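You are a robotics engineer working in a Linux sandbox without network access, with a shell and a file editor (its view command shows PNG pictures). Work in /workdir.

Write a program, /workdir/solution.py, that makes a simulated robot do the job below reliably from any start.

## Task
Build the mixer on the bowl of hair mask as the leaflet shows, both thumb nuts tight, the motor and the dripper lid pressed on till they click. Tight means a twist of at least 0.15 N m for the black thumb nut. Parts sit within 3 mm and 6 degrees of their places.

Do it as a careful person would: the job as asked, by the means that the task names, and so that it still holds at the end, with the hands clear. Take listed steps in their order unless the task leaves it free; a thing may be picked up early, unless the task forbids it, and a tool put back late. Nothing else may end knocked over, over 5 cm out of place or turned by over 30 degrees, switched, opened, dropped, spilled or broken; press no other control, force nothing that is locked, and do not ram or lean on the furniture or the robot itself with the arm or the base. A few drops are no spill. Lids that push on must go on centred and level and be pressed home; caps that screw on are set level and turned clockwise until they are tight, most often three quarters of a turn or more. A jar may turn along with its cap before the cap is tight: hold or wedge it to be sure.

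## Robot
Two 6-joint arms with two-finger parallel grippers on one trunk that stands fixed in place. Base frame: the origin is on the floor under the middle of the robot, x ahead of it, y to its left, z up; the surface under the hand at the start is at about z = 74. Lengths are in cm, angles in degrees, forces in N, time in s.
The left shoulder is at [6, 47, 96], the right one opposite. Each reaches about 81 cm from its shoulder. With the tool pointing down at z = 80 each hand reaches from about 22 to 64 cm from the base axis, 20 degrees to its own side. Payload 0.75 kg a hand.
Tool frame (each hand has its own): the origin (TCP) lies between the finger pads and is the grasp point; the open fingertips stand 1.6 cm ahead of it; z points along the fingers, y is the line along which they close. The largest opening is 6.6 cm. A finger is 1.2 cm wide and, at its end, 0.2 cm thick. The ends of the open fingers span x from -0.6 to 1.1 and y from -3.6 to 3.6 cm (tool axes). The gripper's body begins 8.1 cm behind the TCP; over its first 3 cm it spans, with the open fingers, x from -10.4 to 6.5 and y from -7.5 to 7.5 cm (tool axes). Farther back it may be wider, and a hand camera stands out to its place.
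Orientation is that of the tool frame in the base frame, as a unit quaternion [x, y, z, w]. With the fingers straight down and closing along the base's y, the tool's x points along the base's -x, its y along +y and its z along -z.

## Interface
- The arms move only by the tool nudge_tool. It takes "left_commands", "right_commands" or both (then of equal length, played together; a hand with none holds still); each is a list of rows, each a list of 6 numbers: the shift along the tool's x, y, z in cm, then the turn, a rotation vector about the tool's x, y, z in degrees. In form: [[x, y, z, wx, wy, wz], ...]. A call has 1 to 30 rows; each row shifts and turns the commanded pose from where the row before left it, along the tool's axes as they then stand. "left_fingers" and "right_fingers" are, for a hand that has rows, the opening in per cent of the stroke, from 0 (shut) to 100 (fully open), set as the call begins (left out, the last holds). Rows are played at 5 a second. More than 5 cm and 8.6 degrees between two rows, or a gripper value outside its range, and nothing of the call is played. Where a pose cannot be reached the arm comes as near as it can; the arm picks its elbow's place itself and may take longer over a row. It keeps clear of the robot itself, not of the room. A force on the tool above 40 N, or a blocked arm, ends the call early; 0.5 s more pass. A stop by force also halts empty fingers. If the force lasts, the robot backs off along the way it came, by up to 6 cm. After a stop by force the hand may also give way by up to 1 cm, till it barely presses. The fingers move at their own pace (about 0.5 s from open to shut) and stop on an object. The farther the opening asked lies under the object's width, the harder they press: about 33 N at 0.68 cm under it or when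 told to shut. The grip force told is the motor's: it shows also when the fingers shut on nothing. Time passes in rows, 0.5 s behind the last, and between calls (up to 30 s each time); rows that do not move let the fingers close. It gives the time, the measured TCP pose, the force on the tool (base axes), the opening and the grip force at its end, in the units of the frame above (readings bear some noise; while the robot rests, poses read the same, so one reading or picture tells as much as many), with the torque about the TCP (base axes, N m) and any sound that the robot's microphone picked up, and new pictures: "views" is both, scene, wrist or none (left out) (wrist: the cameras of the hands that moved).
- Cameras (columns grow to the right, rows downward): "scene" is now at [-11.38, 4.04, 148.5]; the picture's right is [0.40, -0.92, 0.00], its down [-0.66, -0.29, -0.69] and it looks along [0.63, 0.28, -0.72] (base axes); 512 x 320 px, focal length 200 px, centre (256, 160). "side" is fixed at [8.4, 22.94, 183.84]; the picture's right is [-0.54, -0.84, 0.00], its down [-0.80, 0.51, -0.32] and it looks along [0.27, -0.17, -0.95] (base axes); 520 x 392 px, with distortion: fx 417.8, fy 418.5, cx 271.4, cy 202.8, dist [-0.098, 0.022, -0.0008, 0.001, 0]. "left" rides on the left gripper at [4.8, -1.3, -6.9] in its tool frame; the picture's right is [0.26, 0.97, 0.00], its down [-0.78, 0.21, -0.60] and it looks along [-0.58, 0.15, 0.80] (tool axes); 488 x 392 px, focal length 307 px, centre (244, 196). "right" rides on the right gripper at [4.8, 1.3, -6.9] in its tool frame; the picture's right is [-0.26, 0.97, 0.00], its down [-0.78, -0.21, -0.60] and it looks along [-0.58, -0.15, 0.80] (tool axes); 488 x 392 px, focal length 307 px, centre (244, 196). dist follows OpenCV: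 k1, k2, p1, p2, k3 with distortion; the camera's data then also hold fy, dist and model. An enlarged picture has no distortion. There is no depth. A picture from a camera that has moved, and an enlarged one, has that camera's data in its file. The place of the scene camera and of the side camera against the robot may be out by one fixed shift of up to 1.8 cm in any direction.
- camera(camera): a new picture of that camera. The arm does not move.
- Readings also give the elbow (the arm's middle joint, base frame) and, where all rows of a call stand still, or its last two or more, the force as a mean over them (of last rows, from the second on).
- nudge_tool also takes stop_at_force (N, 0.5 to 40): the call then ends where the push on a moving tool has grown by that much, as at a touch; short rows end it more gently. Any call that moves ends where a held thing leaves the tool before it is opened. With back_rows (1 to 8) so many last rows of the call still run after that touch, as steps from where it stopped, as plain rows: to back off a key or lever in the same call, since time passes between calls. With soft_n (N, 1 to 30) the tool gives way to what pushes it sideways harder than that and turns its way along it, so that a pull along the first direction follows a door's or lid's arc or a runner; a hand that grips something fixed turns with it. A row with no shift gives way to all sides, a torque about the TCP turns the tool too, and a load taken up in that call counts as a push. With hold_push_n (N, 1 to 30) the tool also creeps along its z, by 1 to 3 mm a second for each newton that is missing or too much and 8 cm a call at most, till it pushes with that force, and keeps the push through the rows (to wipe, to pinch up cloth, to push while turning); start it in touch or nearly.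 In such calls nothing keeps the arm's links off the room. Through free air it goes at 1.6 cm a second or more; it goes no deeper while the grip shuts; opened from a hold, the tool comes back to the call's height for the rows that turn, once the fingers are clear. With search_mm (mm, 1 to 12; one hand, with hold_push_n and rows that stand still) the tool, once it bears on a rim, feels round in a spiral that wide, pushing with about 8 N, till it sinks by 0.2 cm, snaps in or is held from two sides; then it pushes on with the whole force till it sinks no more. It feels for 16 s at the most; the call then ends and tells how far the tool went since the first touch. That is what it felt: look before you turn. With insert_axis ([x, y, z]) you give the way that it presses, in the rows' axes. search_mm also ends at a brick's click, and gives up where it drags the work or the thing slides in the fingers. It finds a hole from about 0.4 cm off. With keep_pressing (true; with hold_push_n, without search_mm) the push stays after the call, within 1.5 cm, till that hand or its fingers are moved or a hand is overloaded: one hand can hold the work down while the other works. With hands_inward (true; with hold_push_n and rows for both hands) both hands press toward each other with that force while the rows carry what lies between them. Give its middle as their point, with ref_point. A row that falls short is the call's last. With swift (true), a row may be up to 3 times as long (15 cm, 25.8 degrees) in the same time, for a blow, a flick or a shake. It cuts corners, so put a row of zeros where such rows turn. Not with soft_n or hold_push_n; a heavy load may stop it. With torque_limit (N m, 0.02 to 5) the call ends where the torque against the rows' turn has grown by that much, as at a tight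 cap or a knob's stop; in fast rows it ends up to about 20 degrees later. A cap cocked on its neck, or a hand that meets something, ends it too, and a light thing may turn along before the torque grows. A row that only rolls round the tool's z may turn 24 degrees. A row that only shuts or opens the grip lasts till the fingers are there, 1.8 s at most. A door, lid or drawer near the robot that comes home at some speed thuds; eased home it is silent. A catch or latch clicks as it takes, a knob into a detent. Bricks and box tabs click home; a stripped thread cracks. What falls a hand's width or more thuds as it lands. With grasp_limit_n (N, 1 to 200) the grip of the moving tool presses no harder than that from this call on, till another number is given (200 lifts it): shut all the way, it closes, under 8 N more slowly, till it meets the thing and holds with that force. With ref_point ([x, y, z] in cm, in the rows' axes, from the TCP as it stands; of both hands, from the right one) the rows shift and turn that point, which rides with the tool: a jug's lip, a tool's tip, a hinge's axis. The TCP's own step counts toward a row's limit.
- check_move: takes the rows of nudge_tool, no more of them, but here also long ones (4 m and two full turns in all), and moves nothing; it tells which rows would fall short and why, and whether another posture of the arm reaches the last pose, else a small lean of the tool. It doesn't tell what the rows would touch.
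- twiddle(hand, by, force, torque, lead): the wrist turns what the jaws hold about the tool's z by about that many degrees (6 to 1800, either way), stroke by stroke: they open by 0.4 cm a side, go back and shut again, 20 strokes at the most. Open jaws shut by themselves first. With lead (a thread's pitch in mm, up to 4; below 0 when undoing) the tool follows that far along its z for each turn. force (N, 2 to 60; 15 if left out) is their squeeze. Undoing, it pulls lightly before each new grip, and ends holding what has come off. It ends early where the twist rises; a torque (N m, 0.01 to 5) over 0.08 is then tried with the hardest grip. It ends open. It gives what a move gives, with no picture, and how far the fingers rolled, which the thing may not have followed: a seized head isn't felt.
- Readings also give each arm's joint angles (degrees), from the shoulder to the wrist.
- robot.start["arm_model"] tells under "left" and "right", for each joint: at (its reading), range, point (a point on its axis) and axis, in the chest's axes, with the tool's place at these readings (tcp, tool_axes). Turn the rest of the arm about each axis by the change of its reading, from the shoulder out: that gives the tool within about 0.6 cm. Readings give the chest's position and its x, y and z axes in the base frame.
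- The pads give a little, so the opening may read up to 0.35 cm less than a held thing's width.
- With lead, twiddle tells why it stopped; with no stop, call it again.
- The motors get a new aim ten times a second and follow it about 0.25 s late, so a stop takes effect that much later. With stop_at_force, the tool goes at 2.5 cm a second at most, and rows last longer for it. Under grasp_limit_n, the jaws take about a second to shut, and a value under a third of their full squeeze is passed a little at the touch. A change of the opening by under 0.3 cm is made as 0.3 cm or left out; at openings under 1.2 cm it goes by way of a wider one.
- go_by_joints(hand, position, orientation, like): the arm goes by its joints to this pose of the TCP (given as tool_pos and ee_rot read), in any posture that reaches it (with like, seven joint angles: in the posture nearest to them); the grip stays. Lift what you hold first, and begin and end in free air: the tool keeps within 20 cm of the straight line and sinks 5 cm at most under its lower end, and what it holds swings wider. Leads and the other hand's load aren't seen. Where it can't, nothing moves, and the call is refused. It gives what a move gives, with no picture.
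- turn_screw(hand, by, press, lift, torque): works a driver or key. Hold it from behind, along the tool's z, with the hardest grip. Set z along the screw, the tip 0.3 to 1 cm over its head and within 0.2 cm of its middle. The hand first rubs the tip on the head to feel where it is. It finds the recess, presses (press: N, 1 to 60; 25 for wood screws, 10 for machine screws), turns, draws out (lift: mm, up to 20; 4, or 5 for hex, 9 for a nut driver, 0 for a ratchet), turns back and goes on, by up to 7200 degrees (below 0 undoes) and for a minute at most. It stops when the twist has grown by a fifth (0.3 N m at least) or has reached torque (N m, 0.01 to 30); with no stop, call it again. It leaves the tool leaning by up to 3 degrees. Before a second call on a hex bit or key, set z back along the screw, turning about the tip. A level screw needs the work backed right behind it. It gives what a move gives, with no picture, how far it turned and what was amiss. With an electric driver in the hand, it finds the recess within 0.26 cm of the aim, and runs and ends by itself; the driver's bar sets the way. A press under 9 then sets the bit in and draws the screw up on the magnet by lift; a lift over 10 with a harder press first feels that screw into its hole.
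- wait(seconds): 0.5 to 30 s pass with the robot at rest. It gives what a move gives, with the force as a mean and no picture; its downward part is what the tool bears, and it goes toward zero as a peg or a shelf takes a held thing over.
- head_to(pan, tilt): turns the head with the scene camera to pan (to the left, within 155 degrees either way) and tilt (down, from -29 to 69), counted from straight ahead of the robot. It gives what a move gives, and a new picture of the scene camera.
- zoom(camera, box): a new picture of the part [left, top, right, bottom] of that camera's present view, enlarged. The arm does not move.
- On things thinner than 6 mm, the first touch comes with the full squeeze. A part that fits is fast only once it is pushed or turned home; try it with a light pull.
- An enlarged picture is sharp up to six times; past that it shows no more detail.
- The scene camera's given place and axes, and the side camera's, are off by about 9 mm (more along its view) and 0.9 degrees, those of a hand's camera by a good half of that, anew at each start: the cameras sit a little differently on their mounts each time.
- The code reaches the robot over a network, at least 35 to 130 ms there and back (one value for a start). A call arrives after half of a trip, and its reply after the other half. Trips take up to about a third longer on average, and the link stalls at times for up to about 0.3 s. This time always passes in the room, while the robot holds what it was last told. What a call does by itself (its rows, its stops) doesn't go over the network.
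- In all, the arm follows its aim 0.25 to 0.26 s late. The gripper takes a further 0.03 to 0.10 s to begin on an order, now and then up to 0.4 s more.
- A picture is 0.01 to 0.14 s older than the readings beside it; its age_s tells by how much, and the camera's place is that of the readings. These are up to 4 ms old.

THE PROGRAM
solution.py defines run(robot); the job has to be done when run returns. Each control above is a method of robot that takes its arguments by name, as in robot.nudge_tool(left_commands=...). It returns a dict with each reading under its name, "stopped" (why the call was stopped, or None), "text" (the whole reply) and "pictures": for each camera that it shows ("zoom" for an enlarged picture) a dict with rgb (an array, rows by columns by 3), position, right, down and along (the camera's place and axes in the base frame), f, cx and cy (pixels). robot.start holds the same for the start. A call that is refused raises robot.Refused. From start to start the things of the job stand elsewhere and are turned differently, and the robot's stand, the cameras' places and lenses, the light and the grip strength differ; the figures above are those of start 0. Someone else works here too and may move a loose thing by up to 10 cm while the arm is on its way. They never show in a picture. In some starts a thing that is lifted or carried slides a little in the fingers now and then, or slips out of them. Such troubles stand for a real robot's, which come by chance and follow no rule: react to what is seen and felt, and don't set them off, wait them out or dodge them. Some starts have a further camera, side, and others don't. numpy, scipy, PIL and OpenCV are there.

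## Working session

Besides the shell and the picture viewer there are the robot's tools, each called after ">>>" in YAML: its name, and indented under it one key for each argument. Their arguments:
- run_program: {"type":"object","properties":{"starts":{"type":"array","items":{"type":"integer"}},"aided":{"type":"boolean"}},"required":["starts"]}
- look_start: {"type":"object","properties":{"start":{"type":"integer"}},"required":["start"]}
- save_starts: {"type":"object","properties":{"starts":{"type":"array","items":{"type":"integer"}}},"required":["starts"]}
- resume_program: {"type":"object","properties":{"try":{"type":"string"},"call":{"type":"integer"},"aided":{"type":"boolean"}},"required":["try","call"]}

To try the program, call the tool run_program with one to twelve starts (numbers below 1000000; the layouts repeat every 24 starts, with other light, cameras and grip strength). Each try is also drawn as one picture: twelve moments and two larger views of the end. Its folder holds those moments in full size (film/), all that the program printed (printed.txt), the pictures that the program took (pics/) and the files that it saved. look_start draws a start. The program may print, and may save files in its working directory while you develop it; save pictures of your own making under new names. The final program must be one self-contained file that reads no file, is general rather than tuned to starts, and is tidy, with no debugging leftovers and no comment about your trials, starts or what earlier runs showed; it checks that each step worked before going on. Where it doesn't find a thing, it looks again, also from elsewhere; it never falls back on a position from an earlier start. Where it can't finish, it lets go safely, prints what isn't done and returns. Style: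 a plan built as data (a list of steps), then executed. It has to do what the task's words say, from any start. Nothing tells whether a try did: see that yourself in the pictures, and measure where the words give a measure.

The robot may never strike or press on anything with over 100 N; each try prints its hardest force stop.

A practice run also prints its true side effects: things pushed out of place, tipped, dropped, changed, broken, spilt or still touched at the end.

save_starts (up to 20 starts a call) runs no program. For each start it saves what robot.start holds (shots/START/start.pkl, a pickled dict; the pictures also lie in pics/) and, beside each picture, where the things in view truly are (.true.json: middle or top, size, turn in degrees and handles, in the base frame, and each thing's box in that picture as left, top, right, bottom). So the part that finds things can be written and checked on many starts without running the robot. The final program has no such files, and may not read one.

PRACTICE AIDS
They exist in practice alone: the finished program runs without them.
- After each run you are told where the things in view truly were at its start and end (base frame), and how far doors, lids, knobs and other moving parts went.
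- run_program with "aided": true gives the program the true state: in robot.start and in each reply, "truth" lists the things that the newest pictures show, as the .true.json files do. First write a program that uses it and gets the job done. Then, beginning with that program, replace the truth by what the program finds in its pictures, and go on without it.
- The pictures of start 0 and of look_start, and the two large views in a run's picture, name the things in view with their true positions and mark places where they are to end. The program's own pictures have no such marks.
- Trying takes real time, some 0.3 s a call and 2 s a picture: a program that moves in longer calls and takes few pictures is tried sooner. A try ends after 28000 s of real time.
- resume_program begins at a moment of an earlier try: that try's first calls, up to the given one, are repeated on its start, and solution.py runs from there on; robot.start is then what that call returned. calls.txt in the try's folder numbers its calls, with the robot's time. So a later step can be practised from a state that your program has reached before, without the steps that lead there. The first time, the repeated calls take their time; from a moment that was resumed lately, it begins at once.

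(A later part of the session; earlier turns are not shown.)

```bash
cd /workdir; cat src/a_base.py src/b_solids.py src/c_parts.py
```

```text
from collections import Counter
from contextlib import contextmanager, suppress
from dataclasses import dataclass, field
from functools import cache
from itertools import islice, product

import cv2
import numpy as np
from scipy.spatial import ConvexHull, cKDTree
from scipy.spatial.transform import Rotation

cv2.setNumThreads(1)

# ---------------------------------------------------------------- frames (cm, degrees)

UP = np.array([0.0, 0.0, 1.0])
TABLE_Z = 74.0
BOARD_Z = 74.8


def turn(axis, degrees):
    """Rotation about x, y or z (0, 1, 2) as a 4 x 4 frame; an array of angles gives a stack."""
    angle = np.radians(degrees)
    frame = np.zeros(np.shape(angle) + (4, 4))
    i, j = (axis + 1) % 3, (axis + 2) % 3
    frame[..., axis, axis] = frame[..., 3, 3] = 1
    frame[..., i, i] = frame[..., j, j] = np.cos(angle)
    frame[..., j, i] = np.sin(angle)
    frame[..., i, j] = -np.sin(angle)
    return frame


def shift(x=0.0, y=0.0, z=0.0):
    frame = np.eye(4)
    frame[:3, 3] = x, y, z
    return frame


def make_frame(rotation, position):
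    frame = np.eye(4)
    frame[:3, :3], frame[:3, 3] = rotation, position
    return frame


def inverse(frame):
    return np.linalg.inv(frame)


def carry(frame, points):
    return np.asarray(points, float) @ frame[:3, :3].T + frame[:3, 3]


def unit(vectors):
    return vectors / np.maximum(np.linalg.norm(vectors, axis=-1, keepdims=True), 1e-12)


def length(vector):
    return float(np.linalg.norm(vector))


def cross(a, b):
    return a[..., [1, 2, 0]] * b[..., [2, 0, 1]] - a[..., [2, 0, 1]] * b[..., [1, 2, 0]]


def rotation_of(vector):
    return cv2.Rodrigues(np.radians(np.asarray(vector, float)))[0]


def vector_of(rotation):
    return Rotation.from_matrix(rotation).as_rotvec(degrees=True)


def turn_between(a, b):
    """The shortest rotation vector that takes direction a to direction b."""
    axis = cross(unit(a), unit(b))
    return unit(axis) * np.degrees(np.arctan2(length(axis), unit(a) @ unit(b)))


def nudged(frame, step, pivot=None):
    """The frame shifted by step[:3] and turned by step[3:] about a pivot, all in outer axes."""
    pivot = frame[:3, 3] if pivot is None else pivot
    rotation = rotation_of(step[3:])
    return make_frame(rotation @ frame[:3, :3], rotation @ (frame[:3, 3] - pivot) + pivot + step[:3])


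def difference(frame, other, point=(0, 0, 0)):
    """Shift of a body point and turn that lead from other to frame."""
    return np.r_[carry(frame, point) - carry(other, point), vector_of(frame[:3, :3] @ other[:3, :3].T)]


def tilt_of(frame):
    return float(np.degrees(np.arccos(np.clip(frame[2, 2], -1, 1))))


def yaw_of(frame):
    return float(np.degrees(np.arctan2(frame[1, 0] - frame[0, 1], frame[0, 0] + frame[1, 1])))


def wrap(degrees, period=360.0):
    return (degrees + period / 2) % period - period / 2


def levelled(frame):
    return shift(*frame[:3, 3]) @ turn(2, yaw_of(frame))


def cheapest(costs):
    return np.unravel_index(np.argmin(costs), np.shape(costs))


def ring(radius, count, phase=0.0):
    angles = np.radians(phase + np.arange(count) * 360 / count)
    return radius * np.c_[np.cos(angles), np.sin(angles)]


# ---------------------------------------------------------------- solids


def strokes(starts, ends, spacing):
    """Points and directions along straight edges."""
    span = np.linalg.norm(ends - starts, axis=1)
    counts = np.maximum(np.round(span / spacing).astype(int), 1)
    index = np.repeat(np.arange(len(starts)), counts)
    share = (np.arange(len(index)) - np.repeat(np.cumsum(counts) - counts, counts) + 0.5) / counts[index]
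    return starts[index] + share[:, None] * (ends - starts)[index], unit(ends - starts)[index], index


class Lathe:
    """A turned solid. The profile runs anticlockwise through (radius, height, weight of that edge)."""

    def __init__(self, profile, colour, frame=None, outline=1.0):
        profile = np.array(profile, float)
        self.corners, self.weights = profile[:, :2], profile[:, 2]
        self.steps = np.roll(self.corners, -1, 0) - self.corners
        self.walls = (self.corners[:, 0] + np.roll(self.corners[:, 0], -1)) > 1e-6
        self.colour, self.outline = colour, outline
        self.frame = np.eye(4) if frame is None else frame
        self.back = inverse(self.frame)
        self.hull = carry(self.frame, [(*xy, z) for r, z in self.corners for xy in ring(r, 16)])

    def edges(self, eye, spacing):
        eye = carry(self.back, eye)
        found = []
        for (radius, z), weight in zip(self.corners, self.weights):
            if weight > 0:
                xy = ring(1.0, max(int(2 * np.pi * radius / spacing), 12), 7.0)
                flat = np.zeros(len(xy))
                found.append((np.c_[radius * xy, flat + z], np.c_[-xy[:, 1], xy[:, 0], flat], flat + weight))
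        sides = (self.steps[:, 1] > 0.5 * spacing) & self.walls & (self.outline > 0)
        start, step = self.corners[sides], self.steps[sides]
        cosine = (start[:, 0] + step[:, 0] / step[:, 1] * (eye[2] - start[:, 1])) / max(length(eye[:2]), 1e-6)
        seen = np.abs(cosine) < 0.97
        if seen.any():
            start, end = np.tile(start[seen], (2, 1)), np.tile((start + step)[seen], (2, 1))
            angle = np.arctan2(eye[1], eye[0]) + np.r_[np.arccos(cosine[seen]), -np.arccos(cosine[seen])]
            way = np.c_[np.cos(angle), np.sin(angle)]
            points, along, _ = strokes(np.c_[way * start[:, :1], start[:, 1]], np.c_[way * end[:, :1], end[:, 1]], spacing)
            found.append((points, along, np.full(len(points), self.outline)))
        return [(carry(self.frame, p), d @ self.frame[:3, :3].T, w) for p, d, w in found]

    def hit(self, eye, rays):
        """How far along each ray the solid begins."""
        eye, rays = carry(self.back, eye), rays @ self.frame[:3, :3]
        (r, z), (dr, dz) = self.corners[self.walls].T, self.steps[self.walls].T
        flat = np.abs(dz) < 1e-6
        rise = np.where(np.abs(rays[:, 2:]) < 1e-9, 1e-9, rays[:, 2:])
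        a0, b0, c0 = (rays[:, :2] ** 2).sum(1)[:, None], (rays[:, :2] @ eye[:2])[:, None], eye[:2] @ eye[:2]
        t = (z[flat] - eye[2]) / rise
        share = (np.sqrt(np.maximum(a0 * t * t + 2 * b0 * t + c0, 0)) - r[flat]) / dr[flat]
        nearest = np.where((share >= 0) & (share <= 1) & (t > 0), t, np.inf).min(1, initial=np.inf)
        r, z, slope, dz = r[~flat], z[~flat], dr[~flat] / dz[~flat], dz[~flat]
        m, k = r + slope * (eye[2] - z), slope * rise
        a, b, c = a0 - k * k + 1e-12, b0 - m * k, c0 - m * m
        square = b * b - a * c
        root = np.sqrt(np.maximum(square, 0))
        for t in ((-b - root) / a, (-b + root) / a):
            share = (eye[2] + t * rise - z) / dz
            good = (square > 0) & (share >= 0) & (share <= 1) & (t > 0)
            nearest = np.minimum(nearest, np.where(good, t, np.inf).min(1, initial=np.inf))
        return nearest

    def distance(self, points):
        points = carry(self.back, points)
        r = np.hypot(points[:, :1], points[:, 1:2]) - self.corners[self.walls, 0]
        z = points[:, 2:] - self.corners[self.walls, 1]
        dr, dz = self.steps[self.walls].T
        share = np.clip((r * dr + z * dz) / (dr * dr + dz * dz), 0, 1)
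        gap = np.sqrt(((r - share * dr) ** 2 + (z - share * dz) ** 2).min(1))
        crossings = ((z >= 0) != (z >= dz)) & (r < z * dr / np.where(dz == 0, 1, dz))
        return np.where(crossings.sum(1) % 2 == 1, -gap, gap)


class Block:
    """A convex solid round the given corners."""

    def __init__(self, corners, colour, weight=1.0):
        self.hull, self.colour = np.array(corners, float), colour
        hull = ConvexHull(self.hull)
        self.planes = hull.equations[np.unique(hull.equations.round(4), axis=0, return_index=True)[1]]
        ends = [(np.delete(face, k), i, j) for i, face in enumerate(hull.simplices)
                for k, j in enumerate(hull.neighbors[i]) if i < j and hull.equations[i, :3] @ hull.equations[j, :3] < 0.999]
        self.ends = self.hull[np.array([e[0] for e in ends])]
        self.faces = hull.equations[np.array([e[1:] for e in ends])]
        self.weight = weight

    def edges(self, eye, spacing):
        facing = (self.faces @ np.r_[eye, 1] > 0).sum(1)
        if self.weight == 0 or not facing.any():
            return []
        points, along, index = strokes(self.ends[facing > 0, 0], self.ends[facing > 0, 1], spacing)
        sharp = 1 - (self.faces[:, 0, :3] * self.faces[:, 1, :3]).sum(1)
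        return [(points, along, self.weight * np.where(facing == 1, 1, np.minimum(sharp, 1))[facing > 0][index])]

    def hit(self, eye, rays):
        height, closing = self.planes @ np.r_[eye, 1], rays @ self.planes[:, :3].T
        t = -height / np.where(np.abs(closing) < 1e-9, 1e-9, closing)
        enter, leave = np.where(closing < 0, t, 0).max(1), np.where(closing >= 0, t, np.inf).min(1)
        return np.where((enter > 0) & (enter < leave), enter, np.inf)

    def distance(self, points):
        return (points @ self.planes[:, :3].T + self.planes[:, 3]).max(1)


class Trace:
    """Edges without a body: a closed line of corners at some height, or a circle."""

    colour = None

    def __init__(self, outline, z, weight=1.0, keep=None):
        self.hull = np.c_[outline, np.full(len(outline), z)]
        self.keep = np.arange(len(outline)) if keep is None else np.array(keep)
        self.weight = weight

    def edges(self, eye, spacing):
        starts, ends = self.hull[self.keep], np.roll(self.hull, -1, 0)[self.keep]
        points, along, _ = strokes(starts, ends, spacing)
        stride = max(int(len(points) * spacing / np.linalg.norm(ends - starts, axis=1).sum()), 1)
        stride -= 1 - stride % 2
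        return [(points[::stride], along[::stride], np.full(len(points[::stride]), self.weight))]


class Bore(Trace):
    """A round hole in a level face; rims are (radius, depth, weight), from the face down."""

    def __init__(self, x, y, z, rims):
        super().__init__(ring(rims[0][0], 8) + (x, y), z)
        self.middle, self.rims = np.array([x, y, z]), rims

    def edges(self, eye, spacing):
        eye, found = eye - self.middle, []
        for k, (radius, depth, weight) in enumerate(self.rims if eye[2] > 0 else ()):
            xy = ring(1.0, max(int(2 * np.pi * radius / spacing), 12), 7.0)
            points = np.c_[radius * xy, np.full(len(xy), -depth)]
            keep = np.ones(len(xy), bool)
            for wide, level, _ in self.rims[:k]:
                keep &= np.linalg.norm(points[:, :2] + (eye - points)[:, :2] * (depth - level) / (eye[2] + depth), axis=1) < wide
            points = points + (eye - points) * depth / (eye[2] + depth) + self.middle
            found.append((points[keep], np.c_[-xy[:, 1], xy[:, 0], 0 * xy[:, 0]][keep], np.full(keep.sum(), weight)))
        return found


def circle(x, y, z, radius, weight=1.0):
    return Trace(ring(radius, 72) + (x, y), z, weight)


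def prism(outline, low, high, colour, weight=1.0):
    return Block([(*xy, z) for xy in outline for z in (low, high)], colour, weight)


def box(x, y, z, colour=None, weight=1.0):
    return Block([(a, b, c) for a in x for b in y for c in z], colour, weight)


def rod(start, end, radius, colour, outline=1.0):
    way = np.subtract(end, start)
    frame = make_frame(rotation_of(turn_between(UP, way)), start)
    return Lathe([(0, 0, 0), (radius, 0, 0), (radius, length(way), 0), (0, length(way), 0)], colour, frame, outline)


class Shape:
    """Solids and traces that make up one rigid thing. Glass solids hide nothing."""

    def __init__(self, *pieces):
        self.pieces = pieces
        self.solids = [p for p in pieces if not isinstance(p, Trace)]
        self.opaque = [p for p in self.solids if p.colour != "glass"]
        self.hull = np.vstack([p.hull for p in pieces])
        self.centre = (self.hull.min(0) + self.hull.max(0)) / 2
        self.half = np.ptp(self.hull, axis=0) / 2
        self.radius = float(np.linalg.norm(self.hull - self.centre, axis=1).max())

    def edges(self, eye, spacing):
        found = [e for piece in self.pieces for e in piece.edges(eye, spacing)]
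        return [np.concatenate(column) for column in zip(*found)]

    def hit(self, eye, rays):
        return np.array([solid.hit(eye, rays) for solid in self.opaque])

    def distance(self, points):
        return np.min([solid.distance(points) for solid in self.solids], axis=0)


def depth_along(bodies, eye, rays):
    """How far each ray runs before it meets one of the (shape, frame) bodies."""
    depth = np.full(len(rays), np.inf)
    for shape, frame in bodies:
        centre = carry(frame, shape.centre) - eye
        near = centre @ centre - np.maximum(rays @ centre, 0) ** 2 < shape.radius ** 2
        if near.any():
            found = shape.hit(carry(inverse(frame), eye), rays[near] @ frame[:3, :3]).min(0, initial=np.inf)
            depth[near] = np.minimum(depth[near], found)
    return depth


# ---------------------------------------------------------------- the parts and the hand


@dataclass(eq=False)
class Kind:
    """A sort of part. Its z axis points up once it is fitted."""

    name: str
    shape: Shape
    bands: tuple = ()        # (radius, low, high) of the round stretches that the fingers may take
    handle: tuple = (0, 0)   # where the axis of those stretches lies
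    period: float = 0.0      # the turn after which it looks the same; 0 for a plain turned part
    keyed: bool = False      # it has to be fitted at a given turn
    stands: bool = True      # it may be set down upright on the way
    heft: float = 0.0        # how much it matters to hold it near its middle
    finest: float = 70.0     # pixels to the centimetre, beyond which its facets show
    rests: tuple = (0,)      # the tilts at which it may lie
    face: tuple = ()         # the gap of the fingertips and the height at which they press it home
    lift: float = 3.0        # how far it has to go straight up when it is taken


def toothed(count, root, tip, height, colour):
    tooth = [(root, -0.12, 0), (tip, -0.051, 0), (tip, 0.051, 0), (root, 0.12, 0)]
    outline = np.vstack([carry(turn(2, 360 * k / count), tooth)[:, :2] for k in range(count)])
    return Lathe([(0.3, 0, 0), (tip, 0, 0), (tip, height, 0), (0.3, height, 0)], colour, outline=0), Trace(outline, height)


def post(x, y, foot, wide, shoulder, slim, top, colour, chamfer=0.1):
    return Lathe([(0, foot, 0), (wide, foot, 0.5), (wide, shoulder, 0.5), (slim, shoulder, 0.5), (slim, top - chamfer, 0.4),
                  (slim - chamfer, top, 1), (0, top, 0)], colour, shift(x, y))


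SHAFTS = ((2.2, 0.0), (-2.2, 0.0))
STUDS = ((5.5, 0.4), (-5.5, 0.4))
DRIVE = (1.2, 3.72)
SPOUT = (0.0, -5.5)
WIRE = ((0.63, 0, 0.44), (1.93, 0, 0.82), (1.93, 0, 4.55), (0.3, 0, 5.98))

BOWL = Kind("bowl", Shape(
    Lathe([(0, 0, 0), (6.3, 0, 0.5), (7.8, 8.0, 1), (7.8, 8.6, 1), (7.8, 8.8, 0.2), (7.4, 8.8, 0.2), (6.4, 1.5, 0), (0, 1.5, 0)],
          "glass", outline=0),
    Lathe([(0, 1.5, 0), (6.4, 1.5, 0), (6.54, 2.13, 1), (0, 2.13, 0)], "mask", outline=0),
    *[Lathe([(0, 2.13, 0), (0.3, 2.13, 1), (0.3, 3.52, 2), (0.14, 3.72, 3), (0, 3.72, 0)], "steel", shift(x, y), 2) for x, y in SHAFTS]),
    period=180, keyed=True)
BEATER = Kind("beater", Shape(
    Lathe([(0, 0, 0), (0.63, 0, 1), (0.63, 2.55, 0.5), (0.3, 3.03, 0.3), (0.3, 10.27, 1), (0.17, 10.4, 2), (0, 10.4, 0)], "steel"),
    *[rod(carry(turn(2, a), p), carry(turn(2, a), q), 0.095, "steel", 0.5) for a in (0, 90, 180, 270) for p, q in zip(WIRE, WIRE[1:])]),
    bands=((0.3, 6.4, 10.3),), period=90, stands=False, heft=0.05, rests=(0, 90, 101))
LID = Kind("lid", Shape(
    Lathe([(0, -1.27, 0), (7.3, -1.27, 0), (7.3, -0.45, 0), (8, -0.45, 0.5), (8, 0, 1), (0, 0, 0)], "cream"),
    *[Bore(x, y, 0, [(0.88, 0, 2), (0.79, 0.1, 2)]) for x, y in SHAFTS], Bore(*SPOUT, 0, [(0.82, 0, 2), (0.73, 0.1, 2)]),
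    *[post(x, y, 0, 0.6, 2.83, 0.3, 4.13, "cream") for x, y in STUDS], post(*DRIVE, 0, 0.8, 0.9, 0.4, 3.24, "cream")),
    bands=((0.4, 0.9, 3.14),), handle=DRIVE, period=360, keyed=True)
BUSH = Kind("bush", Shape(
    Lathe([(0.323, 0, 0.5), (0.637, 0, 0.5), (0.757, 0.12, 0.5), (0.757, 0.49, 0.5), (1.1, 0.49, 1), (1.1, 1.4, 1), (0.323, 1.4, 1)], "grey")),
    bands=((1.1, 0.49, 1.4),), rests=(0, 49, 90, 180))
ORANGE = Kind("orange gear", Shape(
    *toothed(28, 2.02, 2.33, 0.7, "orange"), Lathe([(0.323, 0.7, 0), (0.9, 0.7, 1), (0.9, 1.6, 2), (0.323, 1.6, 2)], "orange", outline=2)),
    bands=((0.9, 0.7, 1.6), (2.15, 0, 0.7)), period=360 / 28, rests=(0, 24, 148, 180))
BLUE = Kind("blue gear", Shape(
    *toothed(20, 1.42, 1.73, 0.7, "blue"), Lathe([(0.423, 0.7, 0), (0.8, 0.7, 0.5), (0.8, 2.6, 1), (0.423, 2.6, 1)], "blue")),
    bands=((0.8, 0.7, 2.6), (1.55, 0, 0.7)), period=360 / 20, rests=(0, 26, 112, 180))
COVER = Kind("cover", Shape(
    prism([(s * x, y) for s in (1, -1) for x, y in ((4.61, -3.0), (6.62, -1.21), (6.62, 2.39), (2.8, 6.42))], 0, 3.26, "green"),
    Lathe([(2.25, 3.26, 0.5), (2.585, 3.26, 0.5), (2.585, 4.8, 1), (2.25, 4.8, 1)], "green", shift(*DRIVE)),
    circle(*DRIVE, 3.26, 0.96), *[circle(x, y, 3.26, 0.36, 2) for x, y in STUDS]),
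    bands=((2.585, 3.26, 4.8),), handle=DRIVE, period=360, keyed=True)
NUT = Kind("thumb nut", Shape(
    Lathe([(0.328, 0.1, 0.5), (0.44, 0, 0.5), (0.717, 0, 1), (0.717, 0.706, 0.5), (0.98, 0.706, 0.3), (1.08, 0.81, 0.7), (1.08, 2.0, 1),
           (0.328, 2.0, 1)], "black")),
    bands=((1.09, 0.81, 2.0), (0.717, 0, 0.7)), finest=50, rests=(0, 90, 180))
MOTOR = Kind("motor", Shape(
    Lathe([(0, 0.8, 0), (1.09, 0.8, 0), (1.09, 0, 0.7), (2.045, 0, 0.5), (2.2, 0.155, 0.7), (2.2, 6.21, 0), (0, 6.21, 0)], "cream"),
    Lathe([(0, 6.21, 0), (2.2, 6.21, 1), (2.2, 7.4, 1), (0, 7.4, 0)], "green"),
    Lathe([(0, 7.4, 0), (2.2, 7.4, 0), (2.2, 8.78, 0.3), (1.774, 9.4, 0.5), (0, 9.4, 0)], "cream"),
    Lathe([(0, 9.4, 0), (1.084, 9.4, 1), (1.084, 9.7, 0.7), (0, 9.8, 0)], "green")),
    bands=((2.2, 0.2, 8.75),), heft=0.25, rests=(0, 90, 180), face=(3.2, 9.4))
DRIPPER = Kind("dripper", Shape(
    Lathe([(0.29, 0, 1), (0.545, 0, 0.5), (0.693, 0.15, 0.5), (0.693, 1.2, 0.7), (1.09, 1.2, 1), (1.9, 3.0, 0.5), (1.9, 6.2, 1),
           (1.6, 6.2, 1), (1.6, 3.1, 0), (0.29, 1.3, 0)], "yellow")),
    bands=((1.9, 3.0, 6.2), (0.693, 0.15, 1.2)), stands=False, heft=0.05, rests=(0, 66, 90, 180))
CAP = Kind("dripper lid", Shape(
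    Lathe([(0.282, 0, 0.3), (1.45, 0, 0.3), (1.55, 0.5, 0), (2.0, 0.5, 1), (2.0, 1.5, 1), (0.485, 1.5, 1.5), (0.282, 1.3, 1.5)], "white")),
    bands=((2.0, 0.5, 1.5),), rests=(0, 24, 180), face=(2.2, 1.5))
PIN = Kind("drip pin", Shape(
    Lathe([(0, 0, 0), (0.15, 0, 0.5), (0.25, 0.1, 0.5), (0.25, 5.52, 0), (0, 5.52, 0)], "steel"),
    Lathe([(0, 5.52, 0), (0.75, 5.52, 1), (0.75, 7.04, 0.7), (0.6, 7.2, 0.7), (0, 7.2, 0)], "red")),
    bands=((0.75, 5.52, 7.05), (0.25, 0.5, 5.5)), stands=False, rests=(0, 86), lift=6.5)
PLANK = box((-13.5, 13.5), (-15.5, 15.5), (0, 0.8), "wood")
PEG_BOARD = Kind("board with pegs", Shape(PLANK, *[rod((x, -11, 0.8), (x, -11, 2.8), 0.28, "wood", 6) for x in (2, 9.5)]), period=360, keyed=True)
HOLDER_BOARD = Kind("board with holders", Shape(
    PLANK, box((-10.6, -7.4), (9.4, 12.6), (0.8, 2.2), "wood", 3), box((4.9, 7.1), (9.9, 12.1), (0.8, 6.6), "wood", 3)), period=360, keyed=True)
LEAFLET = Kind("leaflet", Shape(*[Block([(x, y, z) for y in (-21, 21) for x, z in ((0, 0), (13.5, 26.5), (back, 0))], "white", weight)
                                  for back, weight in ((0.3, 1), (13.5, 0))]), period=90, keyed=True)
BOARDS = (HOLDER_BOARD, PEG_BOARD)
PIN_IN_HOLDER = shift(6, 11, 1.1)
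STEADY = (*BOARDS, LEAFLET, BOWL)   # these stand flat on the table
STOCK = (*BOARDS, LEAFLET, BOWL, LID, COVER, MOTOR, DRIPPER, ORANGE, ORANGE, BLUE, PIN, CAP, NUT, NUT, BUSH, BUSH, BEATER, BEATER)

TIP = 1.64
PAD = np.array([0.3, 0.0, 0.7])
STROKE = 6.6
FINGER = ((TIP, -0.155, 0.837, 0.0, 0.156), (-3.0, -1.83, 1.75, 0.47, 2.21), (-4.4, -2.3, 2.1, 0.6, 3.1), (-8.1, -2.0, 2.6, 0.6, 3.4))
PALM = (((-2.3, 2.7), (-7.5, 7.5), (-10.6, -8.1)), ((2.7, 6.5), (-2.6, 2.6), (-9.6, -6.5)),
        ((-10.4, -2.3), (-2.4, 2.4), (-14.5, -9.0)), ((-3.2, 3.2), (-3.6, 3.6), (-22.0, -10.6)))


def finger_blocks(gap, sections, grown=0.0):
    return [Block([(x, side * (gap / 2 + y), z + grown) for z, x0, x1, y0, y1 in sections
                   for x in (x0 - grown, x1 + grown) for y in (y0, y1 + grown)], "black") for side in (1, -1)]


@cache
def hand_shape(gap):
    """The hand with its fingers at a gap, a little larger than life."""
    return Shape(*finger_blocks(gap, FINGER[:2], 0.04), *finger_blocks(gap, FINGER[1:], 0.1), *[box(*sides, "black") for sides in PALM])


@cache
def fingertips(gap):
    """The front parts of the fingers, with only the edges that are really there."""
    blocks = finger_blocks(gap, FINGER[:2])
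    for block in blocks:
        real = block.ends[:, :, 2].max(1) > 0
        block.ends, block.faces = block.ends[real], block.faces[real]
    return Shape(*blocks)


def fill(low, high, radius):
    """Middles of a row of balls that just fills a stretch."""
    inner = max(high - low - 2 * radius, 0)
    return (low + high) / 2 + np.linspace(-inner / 2, inner / 2, int(np.ceil(inner / (1.5 * radius))) + 1)


@cache
def hand_balls(gap):
    """Rows of x, y, z and radius that fill the hand."""
    balls, z = [], TIP - 0.1
    while z > -8:
        x0, x1, y0, y1 = (np.interp(-z, [-row[0] for row in FINGER], [row[k] for row in FINGER]) for k in range(1, 5))
        radius = (y1 - y0) / 2
        balls += [(x, side * (gap / 2 + y0 + radius), z, radius) for x in fill(x0, x1, radius) for side in (1, -1)]
        z -= 1.6 * radius
    for sides in PALM:
        radius = min(high - low for low, high in sides) / 2
        balls += [(*middle, 1.1 * radius) for middle in product(*[fill(low, high, radius) for low, high in sides])]
    return np.array(balls)
```

```bash
cd /workdir; cat src/d_view.py src/e_belief.py
```

```text
# ---------------------------------------------------------------- pictures and edge fitting

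# the ranges of red against green, blue against green and brightness, as logarithms and against the white table
TINTS = {"wood": ((0.17, 0.27), (-0.55, -0.32), (-0.45, 0.2)), "steel": ((0.01, 0.17), (-0.3, -0.02), (-0.55, -0.18)),
         "blue": ((-0.7, -0.2), (0.3, 0.8), (-2.5, -0.6)), "mask": ((0.03, 0.09), (-0.45, -0.3), (-0.1, 0.25)),
         "grey": ((-0.05, 0.02), (0.02, 0.11), (-0.75, -0.38)), "green": ((-0.4, -0.17), (-0.3, -0.1), (-1.0, -0.1)),
         "red": ((0.7, 1.4), (-0.45, 0.05), (-0.7, 0.15)), "white": ((-0.03, 0.0), (0.0, 0.05), (0.05, 0.4)),
         "yellow": ((0.15, 0.4), (-2.2, -0.8), (-1.0, 0.2)), "cream": ((0.01, 0.06), (-0.16, -0.07), (-0.1, 0.4)),
         "orange": ((0.45, 0.9), (-1.3, -0.3), (-0.8, 0.3)), "black": ((-0.05, 0.08), (-0.12, 0.1), (-4.0, -0.8))}
TINT_SLACK = (0.04, 0.06, 0.14)
SCATTER = 1.3 * (np.arange(500)[:, None] * (0.7549, 0.5698) % 1) - 0.15


def gather(maps, layers, places, weights, span):
    """The weighted sum of the maps' values at the places, for every shift of up to span."""
    votes = np.zeros((2 * span + 1, 2 * span + 1), np.float32)
    for layer, (x, y), weight in zip(layers, np.round(places).astype(int) - span, np.float32(weights)):
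        patch = maps[layer, max(y, 0):y + 2 * span + 1, max(x, 0):x + 2 * span + 1]
        votes[max(-y, 0):, max(-x, 0):][:patch.shape[0], :patch.shape[1]] += weight * patch
    return votes


class View:
    """One picture, the frame of its camera and the bodies that may stand in its way."""

    def __init__(self, picture, frame):
        self.rgb = np.asarray(picture["rgb"])
        self.f, self.centre = float(picture["f"]), np.array([picture["cx"], picture["cy"]], float) - 0.5
        self.size = np.array(self.rgb.shape[1::-1])
        self.frame, self.screens = frame, []
        self.forget()

    @property
    def eye(self):
        return self.frame[:3, 3]

    def forget(self):
        self.tensors, self.maps = {}, {}

    def project(self, points):
        local = (np.asarray(points, float) - self.eye) @ self.frame[:3, :3]
        return local[..., :2] / np.maximum(local[..., 2:], 0.1) * self.f + self.centre

    def rays(self, pixels):
        flat = (np.atleast_2d(pixels) - self.centre) / self.f
        return unit(np.c_[flat, np.ones(len(flat))]) @ self.frame[:3, :3].T

    def on_level(self, pixel, z):
        ray = self.rays(pixel)[0]
        return self.eye + ray * (z - self.eye[2]) / min(ray[2], -0.05)

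    def holds(self, pixels, margin=3):
        return ((pixels > margin) & (pixels < self.size - 1 - margin)).all(-1)

    def scale(self, point):
        """Pixels to the centimetre at a point."""
        return self.f / max((point - self.eye) @ self.frame[:3, 2], 1.0)

    def tensor(self, blur):
        """Products of the colour gradients, in units of the picture's grain."""
        if blur not in self.tensors:
            image = cv2.GaussianBlur(np.sqrt(self.rgb.astype(np.float32) + 8), (0, 0), blur)
            grey = image.mean(2, keepdims=True)
            image = 1.6 * image - 0.6 * grey
            gx, gy = cv2.Sobel(image, cv2.CV_32F, 1, 0), cv2.Sobel(image, cv2.CV_32F, 0, 1)
            tensor = np.dstack([cv2.transform(p, np.ones((1, 3))) for p in (gx * gx, gx * gy, gy * gy)])
            grain = max(float(np.percentile((tensor[::3, ::3, 0] + tensor[::3, ::3, 2]), 40)), 0.02 / blur ** 2)
            self.tensors[blur] = tensor / grain
        return self.tensors[blur]

    def outline(self, shape, frame, count=400):
        """The shape's edges that the camera sees: points, pixels, normals in the picture, weights."""
        spacing = max(shape.radius * 16 / count, 2.0 / self.scale(carry(frame, shape.centre)))
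        points, along, weights = shape.edges(carry(inverse(frame), self.eye), spacing)
        points, along = carry(frame, points), along @ frame[:3, :3].T
        pixels = self.project(points)
        keep = self.holds(pixels)
        points, along, weights, pixels = points[keep], along[keep], weights[keep], pixels[keep]
        if len(points):
            tangent = self.project(points + 0.01 * along) - pixels
            weights = weights * np.minimum(np.linalg.norm(tangent, axis=1) / (0.007 * self.scale(points.mean(0))), 1)
            normals = unit(tangent)[:, ::-1] * (1, -1)
            far = np.linalg.norm(points - self.eye, axis=1)
            aside = [self.rays(pixels + side * 0.012 * self.f / far[:, None] * normals) for side in (1, -1)]
            own = depth_along([(shape, frame)], self.eye, np.vstack(aside)).reshape(2, -1).max(0)
            keep = (own > far - 0.06) & (depth_along(self.screens, self.eye, self.rays(pixels)) > far - 0.1)
            return points[keep], pixels[keep], normals[keep], weights[keep]
        return points, pixels, pixels, weights

    def ridges(self, pixels, normals, reach, blur):
        """Edge strength (0 to 1) and place of the edges met along each normal."""
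        offsets = np.arange(-np.ceil(reach / blur) - 1, np.ceil(reach / blur) + 2) * blur
        spots = (pixels[:, None] + offsets[:, None] * normals[:, None]).astype(np.float32)
        xx, xy, yy = np.moveaxis(cv2.remap(self.tensor(blur), spots, None, cv2.INTER_LINEAR), 2, 0)
        nx, ny = normals[:, :1], normals[:, 1:]
        across = np.maximum(xx * nx * nx + 2 * xy * nx * ny + yy * ny * ny, 0)
        slope = np.sqrt(across)
        before, here, after = slope[:, :-2], slope[:, 1:-1], slope[:, 2:]
        strength = (across / (across + 30) * (across / (xx + yy + 1e-6)) ** 6)[:, 1:-1]
        fine = np.clip(0.5 * (before - after) / np.minimum(before - 2 * here + after, -1e-6), -0.5, 0.5)
        return np.where((here > before) & (here >= after), strength, 0), offsets[1:-1] + fine * blur

    def edge_maps(self, stride):
        """For each of eight directions, how near each place of a coarse grid is to an edge of that direction."""
        if stride not in self.maps:
            xx, xy, yy = np.moveaxis(self.tensor(1.0 if stride < 3 else 2.0), 2, 0)
            maps = []
            for angle in np.radians(np.arange(8) * 22.5):
                c, s = np.float32([np.cos(angle), np.sin(angle)])
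                across = np.maximum(xx * (c * c) + xy * (2 * c * s) + yy * (s * s), 0)
                share = np.square(across / (xx + yy + 1e-6))
                strength = cv2.GaussianBlur(across / (across + 60) * share * share, (0, 0), 0.6 * stride)
                maps.append(strength[::stride, ::stride])
            maps = np.array(maps)
            self.maps[stride] = maps - 0.5 * maps.mean(0)
        return self.maps[stride]

    def edge_votes(self, shape, frame, span, stride):
        """For each shift on the coarse grid, how well the shape's edges fit the picture: those along it and those across."""
        _, pixels, normals, weights = self.outline(shape, frame, 110)
        bins = np.round(np.degrees(np.arctan2(normals[:, 1], normals[:, 0])) / 22.5).astype(int) % 8
        along = np.abs(normals @ np.linalg.eigh((normals.T * weights) @ normals)[1][:, 1]) > 0.8
        return np.array([gather(self.edge_maps(stride), bins[some], pixels[some] / stride, weights[some] / (weights[some].sum() + 2), span)
                         for some in (along, ~along)])

    def slide(self, shape, frame, radius, stride):
        """Slides the shape's outline over the picture, by up to radius pixels. Gives the best match and its frame."""
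        span = int(radius / stride) + 1
        votes = self.edge_votes(shape, frame, span, stride).mean(0)
        centre = carry(frame, shape.centre)
        ray = self.rays(self.project(centre) + stride * (np.array(cheapest(-votes))[::-1] - span))[0]
        return float(votes.max()), nudged(frame, np.r_[0, 0, 0, turn_between(centre - self.eye, ray)], self.eye) if votes.any() else frame

    def tint_maps(self, stride):
        """For each of the tints, how well each place of a coarse grid matches it. The table and the boards tell the light."""
        if ("tints", stride) not in self.maps:
            image = cv2.blur(self.rgb, (stride + 1, stride + 1))[::stride, ::stride]
            red, green, blue = np.moveaxis(np.log(image.astype(np.float32) + 6), 2, 0)
            skip = red.shape[1] // 60
            rays = self.rays(stride * skip * np.argwhere(np.isfinite(red[::skip, ::skip]))[:, ::-1])
            far = (TABLE_Z - self.eye[2]) / np.minimum(rays[:, 2], -0.05)
            benched = (np.abs(self.eye + far[:, None] * rays - (50, 15, 0))[:, :2] < (28, 65)).all(1)
            hues = np.c_[(red - green)[::skip, ::skip].ravel(), (blue - green)[::skip, ::skip].ravel()][benched]
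            casts = np.array(list(product(np.arange(-0.1, 0.22, 0.01), np.arange(-0.28, 0.1, 0.01))), np.float32)
            tree = cKDTree(np.vstack([hues, hues - (0.205, -0.39), casts.mean(0)]))
            cast = casts[tree.query_ball_point(casts, 0.03, return_length=True).argmax()]
            shrink = min(1.3 * np.median(far) / self.f, 0.5)
            rough = cv2.medianBlur(cv2.resize(self.rgb[..., 0], None, fx=shrink, fy=shrink, interpolation=cv2.INTER_AREA), 25)
            light = np.log(cv2.resize(rough, red.shape[::-1]).astype(np.float32) + 6)
            tint = red - green - cast[0], blue - green - cast[1], red - light
            self.maps["tints", stride] = np.array([
                np.exp(-0.5 * sum(((t - np.clip(t, *span)) / slack) ** 2 for t, span, slack in zip(tint, spans, TINT_SLACK)))
                for spans in TINTS.values()])
        return self.maps["tints", stride]

    def tint_votes(self, shape, frame, span, stride):
        """How well the shape's colours fit the picture, and end where it ends, for each shift on the coarse grid."""
        corners = self.project(carry(frame, shape.hull))
        pixels = corners.min(0) + np.ptp(corners, axis=0) * SCATTER
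        pixels = pixels[self.holds(pixels)]
        if not len(pixels):
            return np.zeros((2 * span + 1, 2 * span + 1), np.float32)
        rays = self.rays(pixels)
        depths = shape.hit(carry(inverse(frame), self.eye), rays @ frame[:3, :3])
        open_view = depth_along(self.screens, self.eye, rays) > np.minimum(depths.min(0), length(carry(frame, shape.centre) - self.eye))
        on = np.isfinite(depths.min(0))
        tints = np.array([list(TINTS).index(solid.colour) for solid in shape.opaque])[depths.argmin(0)]
        tints[~on] = np.bincount(tints[on], minlength=1).argmax()
        used = np.where(on, np.cumsum(on), np.cumsum(~on)) <= 65
        weights = open_view * np.where(on, 1 / (1 + (on & used & open_view).sum()), -0.5 / (1 + (~on & used).sum()))
        return gather(self.tint_maps(stride), tints[used], pixels[used] / stride, weights[used], span)

    def slopes(self, points, pixels, normals, pivot):
        """Pixels that each edge point moves along its normal for a shift (cm) and turn (degrees)."""
        depth = (points - self.eye) @ self.frame[:3, 2]
        local = np.c_[normals, -(normals * (pixels - self.centre)).sum(1) / self.f] * (self.f / depth)[:, None]
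        push = local @ self.frame[:3, :3].T
        return np.c_[push, np.radians(cross(points - pivot, push))]


@dataclass
class Fit:
    frame: np.ndarray
    score: float = 0.0
    seen: float = 0.0
    worst: float = 0.0   # the score of the edges of the direction that fits least
    spread: np.ndarray = field(default_factory=lambda: np.eye(6) * 100)


def firmness(position, angle, axes=np.eye(3)):
    """Information matrix of a guess that is good to so many cm and degrees along the given axes."""
    both = np.kron(np.eye(2), axes)
    return both @ np.diag(1 / np.r_[np.broadcast_to(position, 3), np.broadcast_to(angle, 3)] ** 2) @ both.T


def fit_edges(views, shape, frame, firm, reaches=(8, 4, 2), guess=None, pivot=None, count=400):
    """Moves the shape until its edges lie on the pictures' edges, held to the guess by firm."""
    guess = frame if guess is None else guess
    local = shape.centre if pivot is None else pivot
    for reach in reaches:
        centre, rows = carry(frame, local), []
        for view in views:
            points, pixels, normals, weights = view.outline(shape, frame, count)
            if len(points):
                rows.append((view.slopes(points, pixels, normals, centre), weights, normals,
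                             *view.ridges(pixels, normals, reach, 2.0 if reach > 9 else 1.0)))
        if not rows:
            return Fit(frame)
        slopes, weights, normals, strength, place = (np.concatenate(column) for column in zip(*rows))
        step, away = np.zeros(6), difference(frame, guess, local)
        share = weights * min(1.0, 80 / weights.sum())
        for width in np.geomspace(0.6 * reach, max(0.25 * reach, 0.6), 5):
            pull = strength * np.exp(-0.5 * ((place - (slopes @ step)[:, None]) / width) ** 2)
            total = pull.sum(1)
            trust = share * total / (total + 0.15) / max(0.5 * width, 0.5) ** 2
            information = slopes.T @ (slopes * trust[:, None]) + firm
            aim = (pull * place).sum(1) / (total + 1e-9)
            step = np.linalg.solve(information, slopes.T @ (trust * aim) - firm @ away)
        frame = nudged(frame, step, centre)
    match = (strength * np.exp(-0.5 * ((place - (slopes @ step)[:, None]) / 0.9) ** 2)).max(1)
    facing = weights * (ring(1.0, 12)[:6] @ normals.T) ** 4
    worst = (facing @ match / (facing.sum(1) + 2)).min()
    return Fit(frame, float(match @ weights / weights.sum()), float(weights.sum()), float(worst), np.linalg.inv(information))


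# ---------------------------------------------------------------- what is known, and how well


def doubt(position, angle, axes=np.eye(3)):
    """Covariance of a frame that is good to so many cm and degrees along the given axes."""
    both = np.kron(np.eye(2), axes)
    return both @ np.diag(np.r_[np.broadcast_to(position, 3), np.broadcast_to(angle, 3)] ** 2.0) @ both.T


class Belief:
    """One Kalman filter over the arms' errors, the cameras' mounts and the places of all things."""

    SIZE = 6 * (len(STOCK) + 7)

    def __init__(self):
        self.nodes, self.cov = [], np.zeros((self.SIZE, self.SIZE))

    def enrol(self, node):
        self.nodes.append(node)
        return slice(6 * len(self.nodes) - 6, 6 * len(self.nodes))

    def reset(self, node, spread):
        self.cov[node.slot] = self.cov[:, node.slot] = 0
        self.cov[node.slot, node.slot] = spread

    def state(self):
        return self.cov.copy(), [dict(vars(node)) for node in self.nodes]

    def go_back(self, state):
        """Returns to a state. The robot must have rested since."""
        self.cov = state[0]
        for node, figures in zip(self.nodes, state[1]):
            vars(node).update(figures)

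    @contextmanager
    def trial(self):
        """Whatever is taken in within this block is forgotten afterwards."""
        before = self.state()
        yield
        self.go_back(before)

    def absorb(self, slopes, before, step, after):
        """Takes in that slopes @ state, known to within before, turned out to be step to within after."""
        gain = self.cov @ slopes.T @ np.linalg.inv(before)
        for node, change in zip(self.nodes, (gain @ step).reshape(-1, 6)):
            node.correct(change)
        self.cov -= gain @ (before - after) @ gain.T
        self.cov = (self.cov + self.cov.T) / 2


class Node:
    """An uncertain frame that rides on its parent, or stands in the room."""

    def __init__(self, belief, parent, local, spread):
        self.belief, self.slot = belief, belief.enrol(self)
        self.attach(parent, local, spread)

    def attach(self, parent, local, spread):
        self.parent, self.local = parent, local
        self.belief.reset(self, spread)

    @property
    def frame(self):
        return self.local if self.parent is None else self.parent.frame @ self.local

    def loosen(self, position, angle):
        """Allows for an unseen movement; the figures are along the room's axes."""
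        self.belief.cov[self.slot, self.slot] += doubt(position, angle, self.frame[:3, :3].T)

    def correct(self, change):
        self.local = self.local @ make_frame(rotation_of(change[3:]), change[:3])

    def own_motion(self, pivot):
        frame = self.frame
        axes = frame[:3, :3]
        return np.block([[axes, np.radians(cross(axes.T, pivot - frame[:3, 3])).T], [np.zeros((3, 3)), axes]])

    def motion(self, pivot):
        """How the body point at pivot shifts and turns with each figure of the belief."""
        slopes = np.zeros((6, Belief.SIZE)) if self.parent is None else self.parent.motion(pivot)
        slopes[:, self.slot] = self.own_motion(pivot)
        return slopes


class Thing(Node):
    """A part, a board or the leaflet. While it is missing, it stays an obstacle where it was last seen."""

    def __init__(self, belief, kind):
        super().__init__(belief, None, shift(), doubt(1.0, 1.0))
        self.kind, self.missing, self.false_places, self.leads = kind, True, [], []
        self.seat, self.clicked, self.tries = None, False, 0

    def put(self, frame, camera, position, angle):
        """Sets it where a camera saw it on a known level, so that it shares that camera's error."""
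        self.attach(None, frame, np.zeros((6, 6)))
        ray, slopes, cov = self.centre - camera.frame[:3, 3], camera.motion(self.centre), self.belief.cov
        slopes[:3] -= np.outer(ray / ray[2], slopes[2])
        slopes[3:5] = 0
        slopes = np.linalg.solve(self.own_motion(self.centre), slopes)
        shared = slopes @ cov
        cov[self.slot], cov[:, self.slot], cov[self.slot, self.slot] = shared, shared.T, shared @ slopes.T
        self.loosen(position, angle)
        self.missing = False

    def stir(self, position, angle):
        """Allows for the ways in which it may have moved: along what carries it, or between the pads."""
        if isinstance(self.parent, Arm):
            back = inverse(self.local)
            lever = np.block([[np.eye(3), np.radians(cross(np.eye(3), -carry(back, PAD))).T], [np.zeros((3, 3)), np.eye(3)]])
            spread = doubt(position * np.array([1, 0.4, 1]), angle * np.array([0.6, 1, 0.6]), back[:3, :3])
            self.belief.cov[self.slot, self.slot] += lever @ spread @ lever.T
        elif self.parent is None:
            self.loosen(position * np.array([1, 1, 0.15]), angle * np.array([0.05, 0.05, 1]))
        else:
            play = 1.0 if self.kind is LID else 0.3
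            self.loosen(min(position, 0.3) * np.array([play, play, 0.2]), min(angle, 4.0) * np.array([0.1, 0.1, 0.5]))
            self.parent.stir(*(position, angle) if self.parent.parent or position > 0.5 else (0.1 * position, 0.03 * angle))

    @property
    def root(self):
        return self.parent.root if isinstance(self.parent, Thing) else self

    @property
    def body(self):
        return self.kind.shape, self.frame

    @property
    def screen(self):
        """The body as it hides others; a board must not hide the foot of what stands on it."""
        return self.kind.shape, shift(z=-0.6 * (self.kind in BOARDS)) @ self.frame

    @property
    def centre(self):
        return carry(self.frame, self.kind.shape.centre)
```

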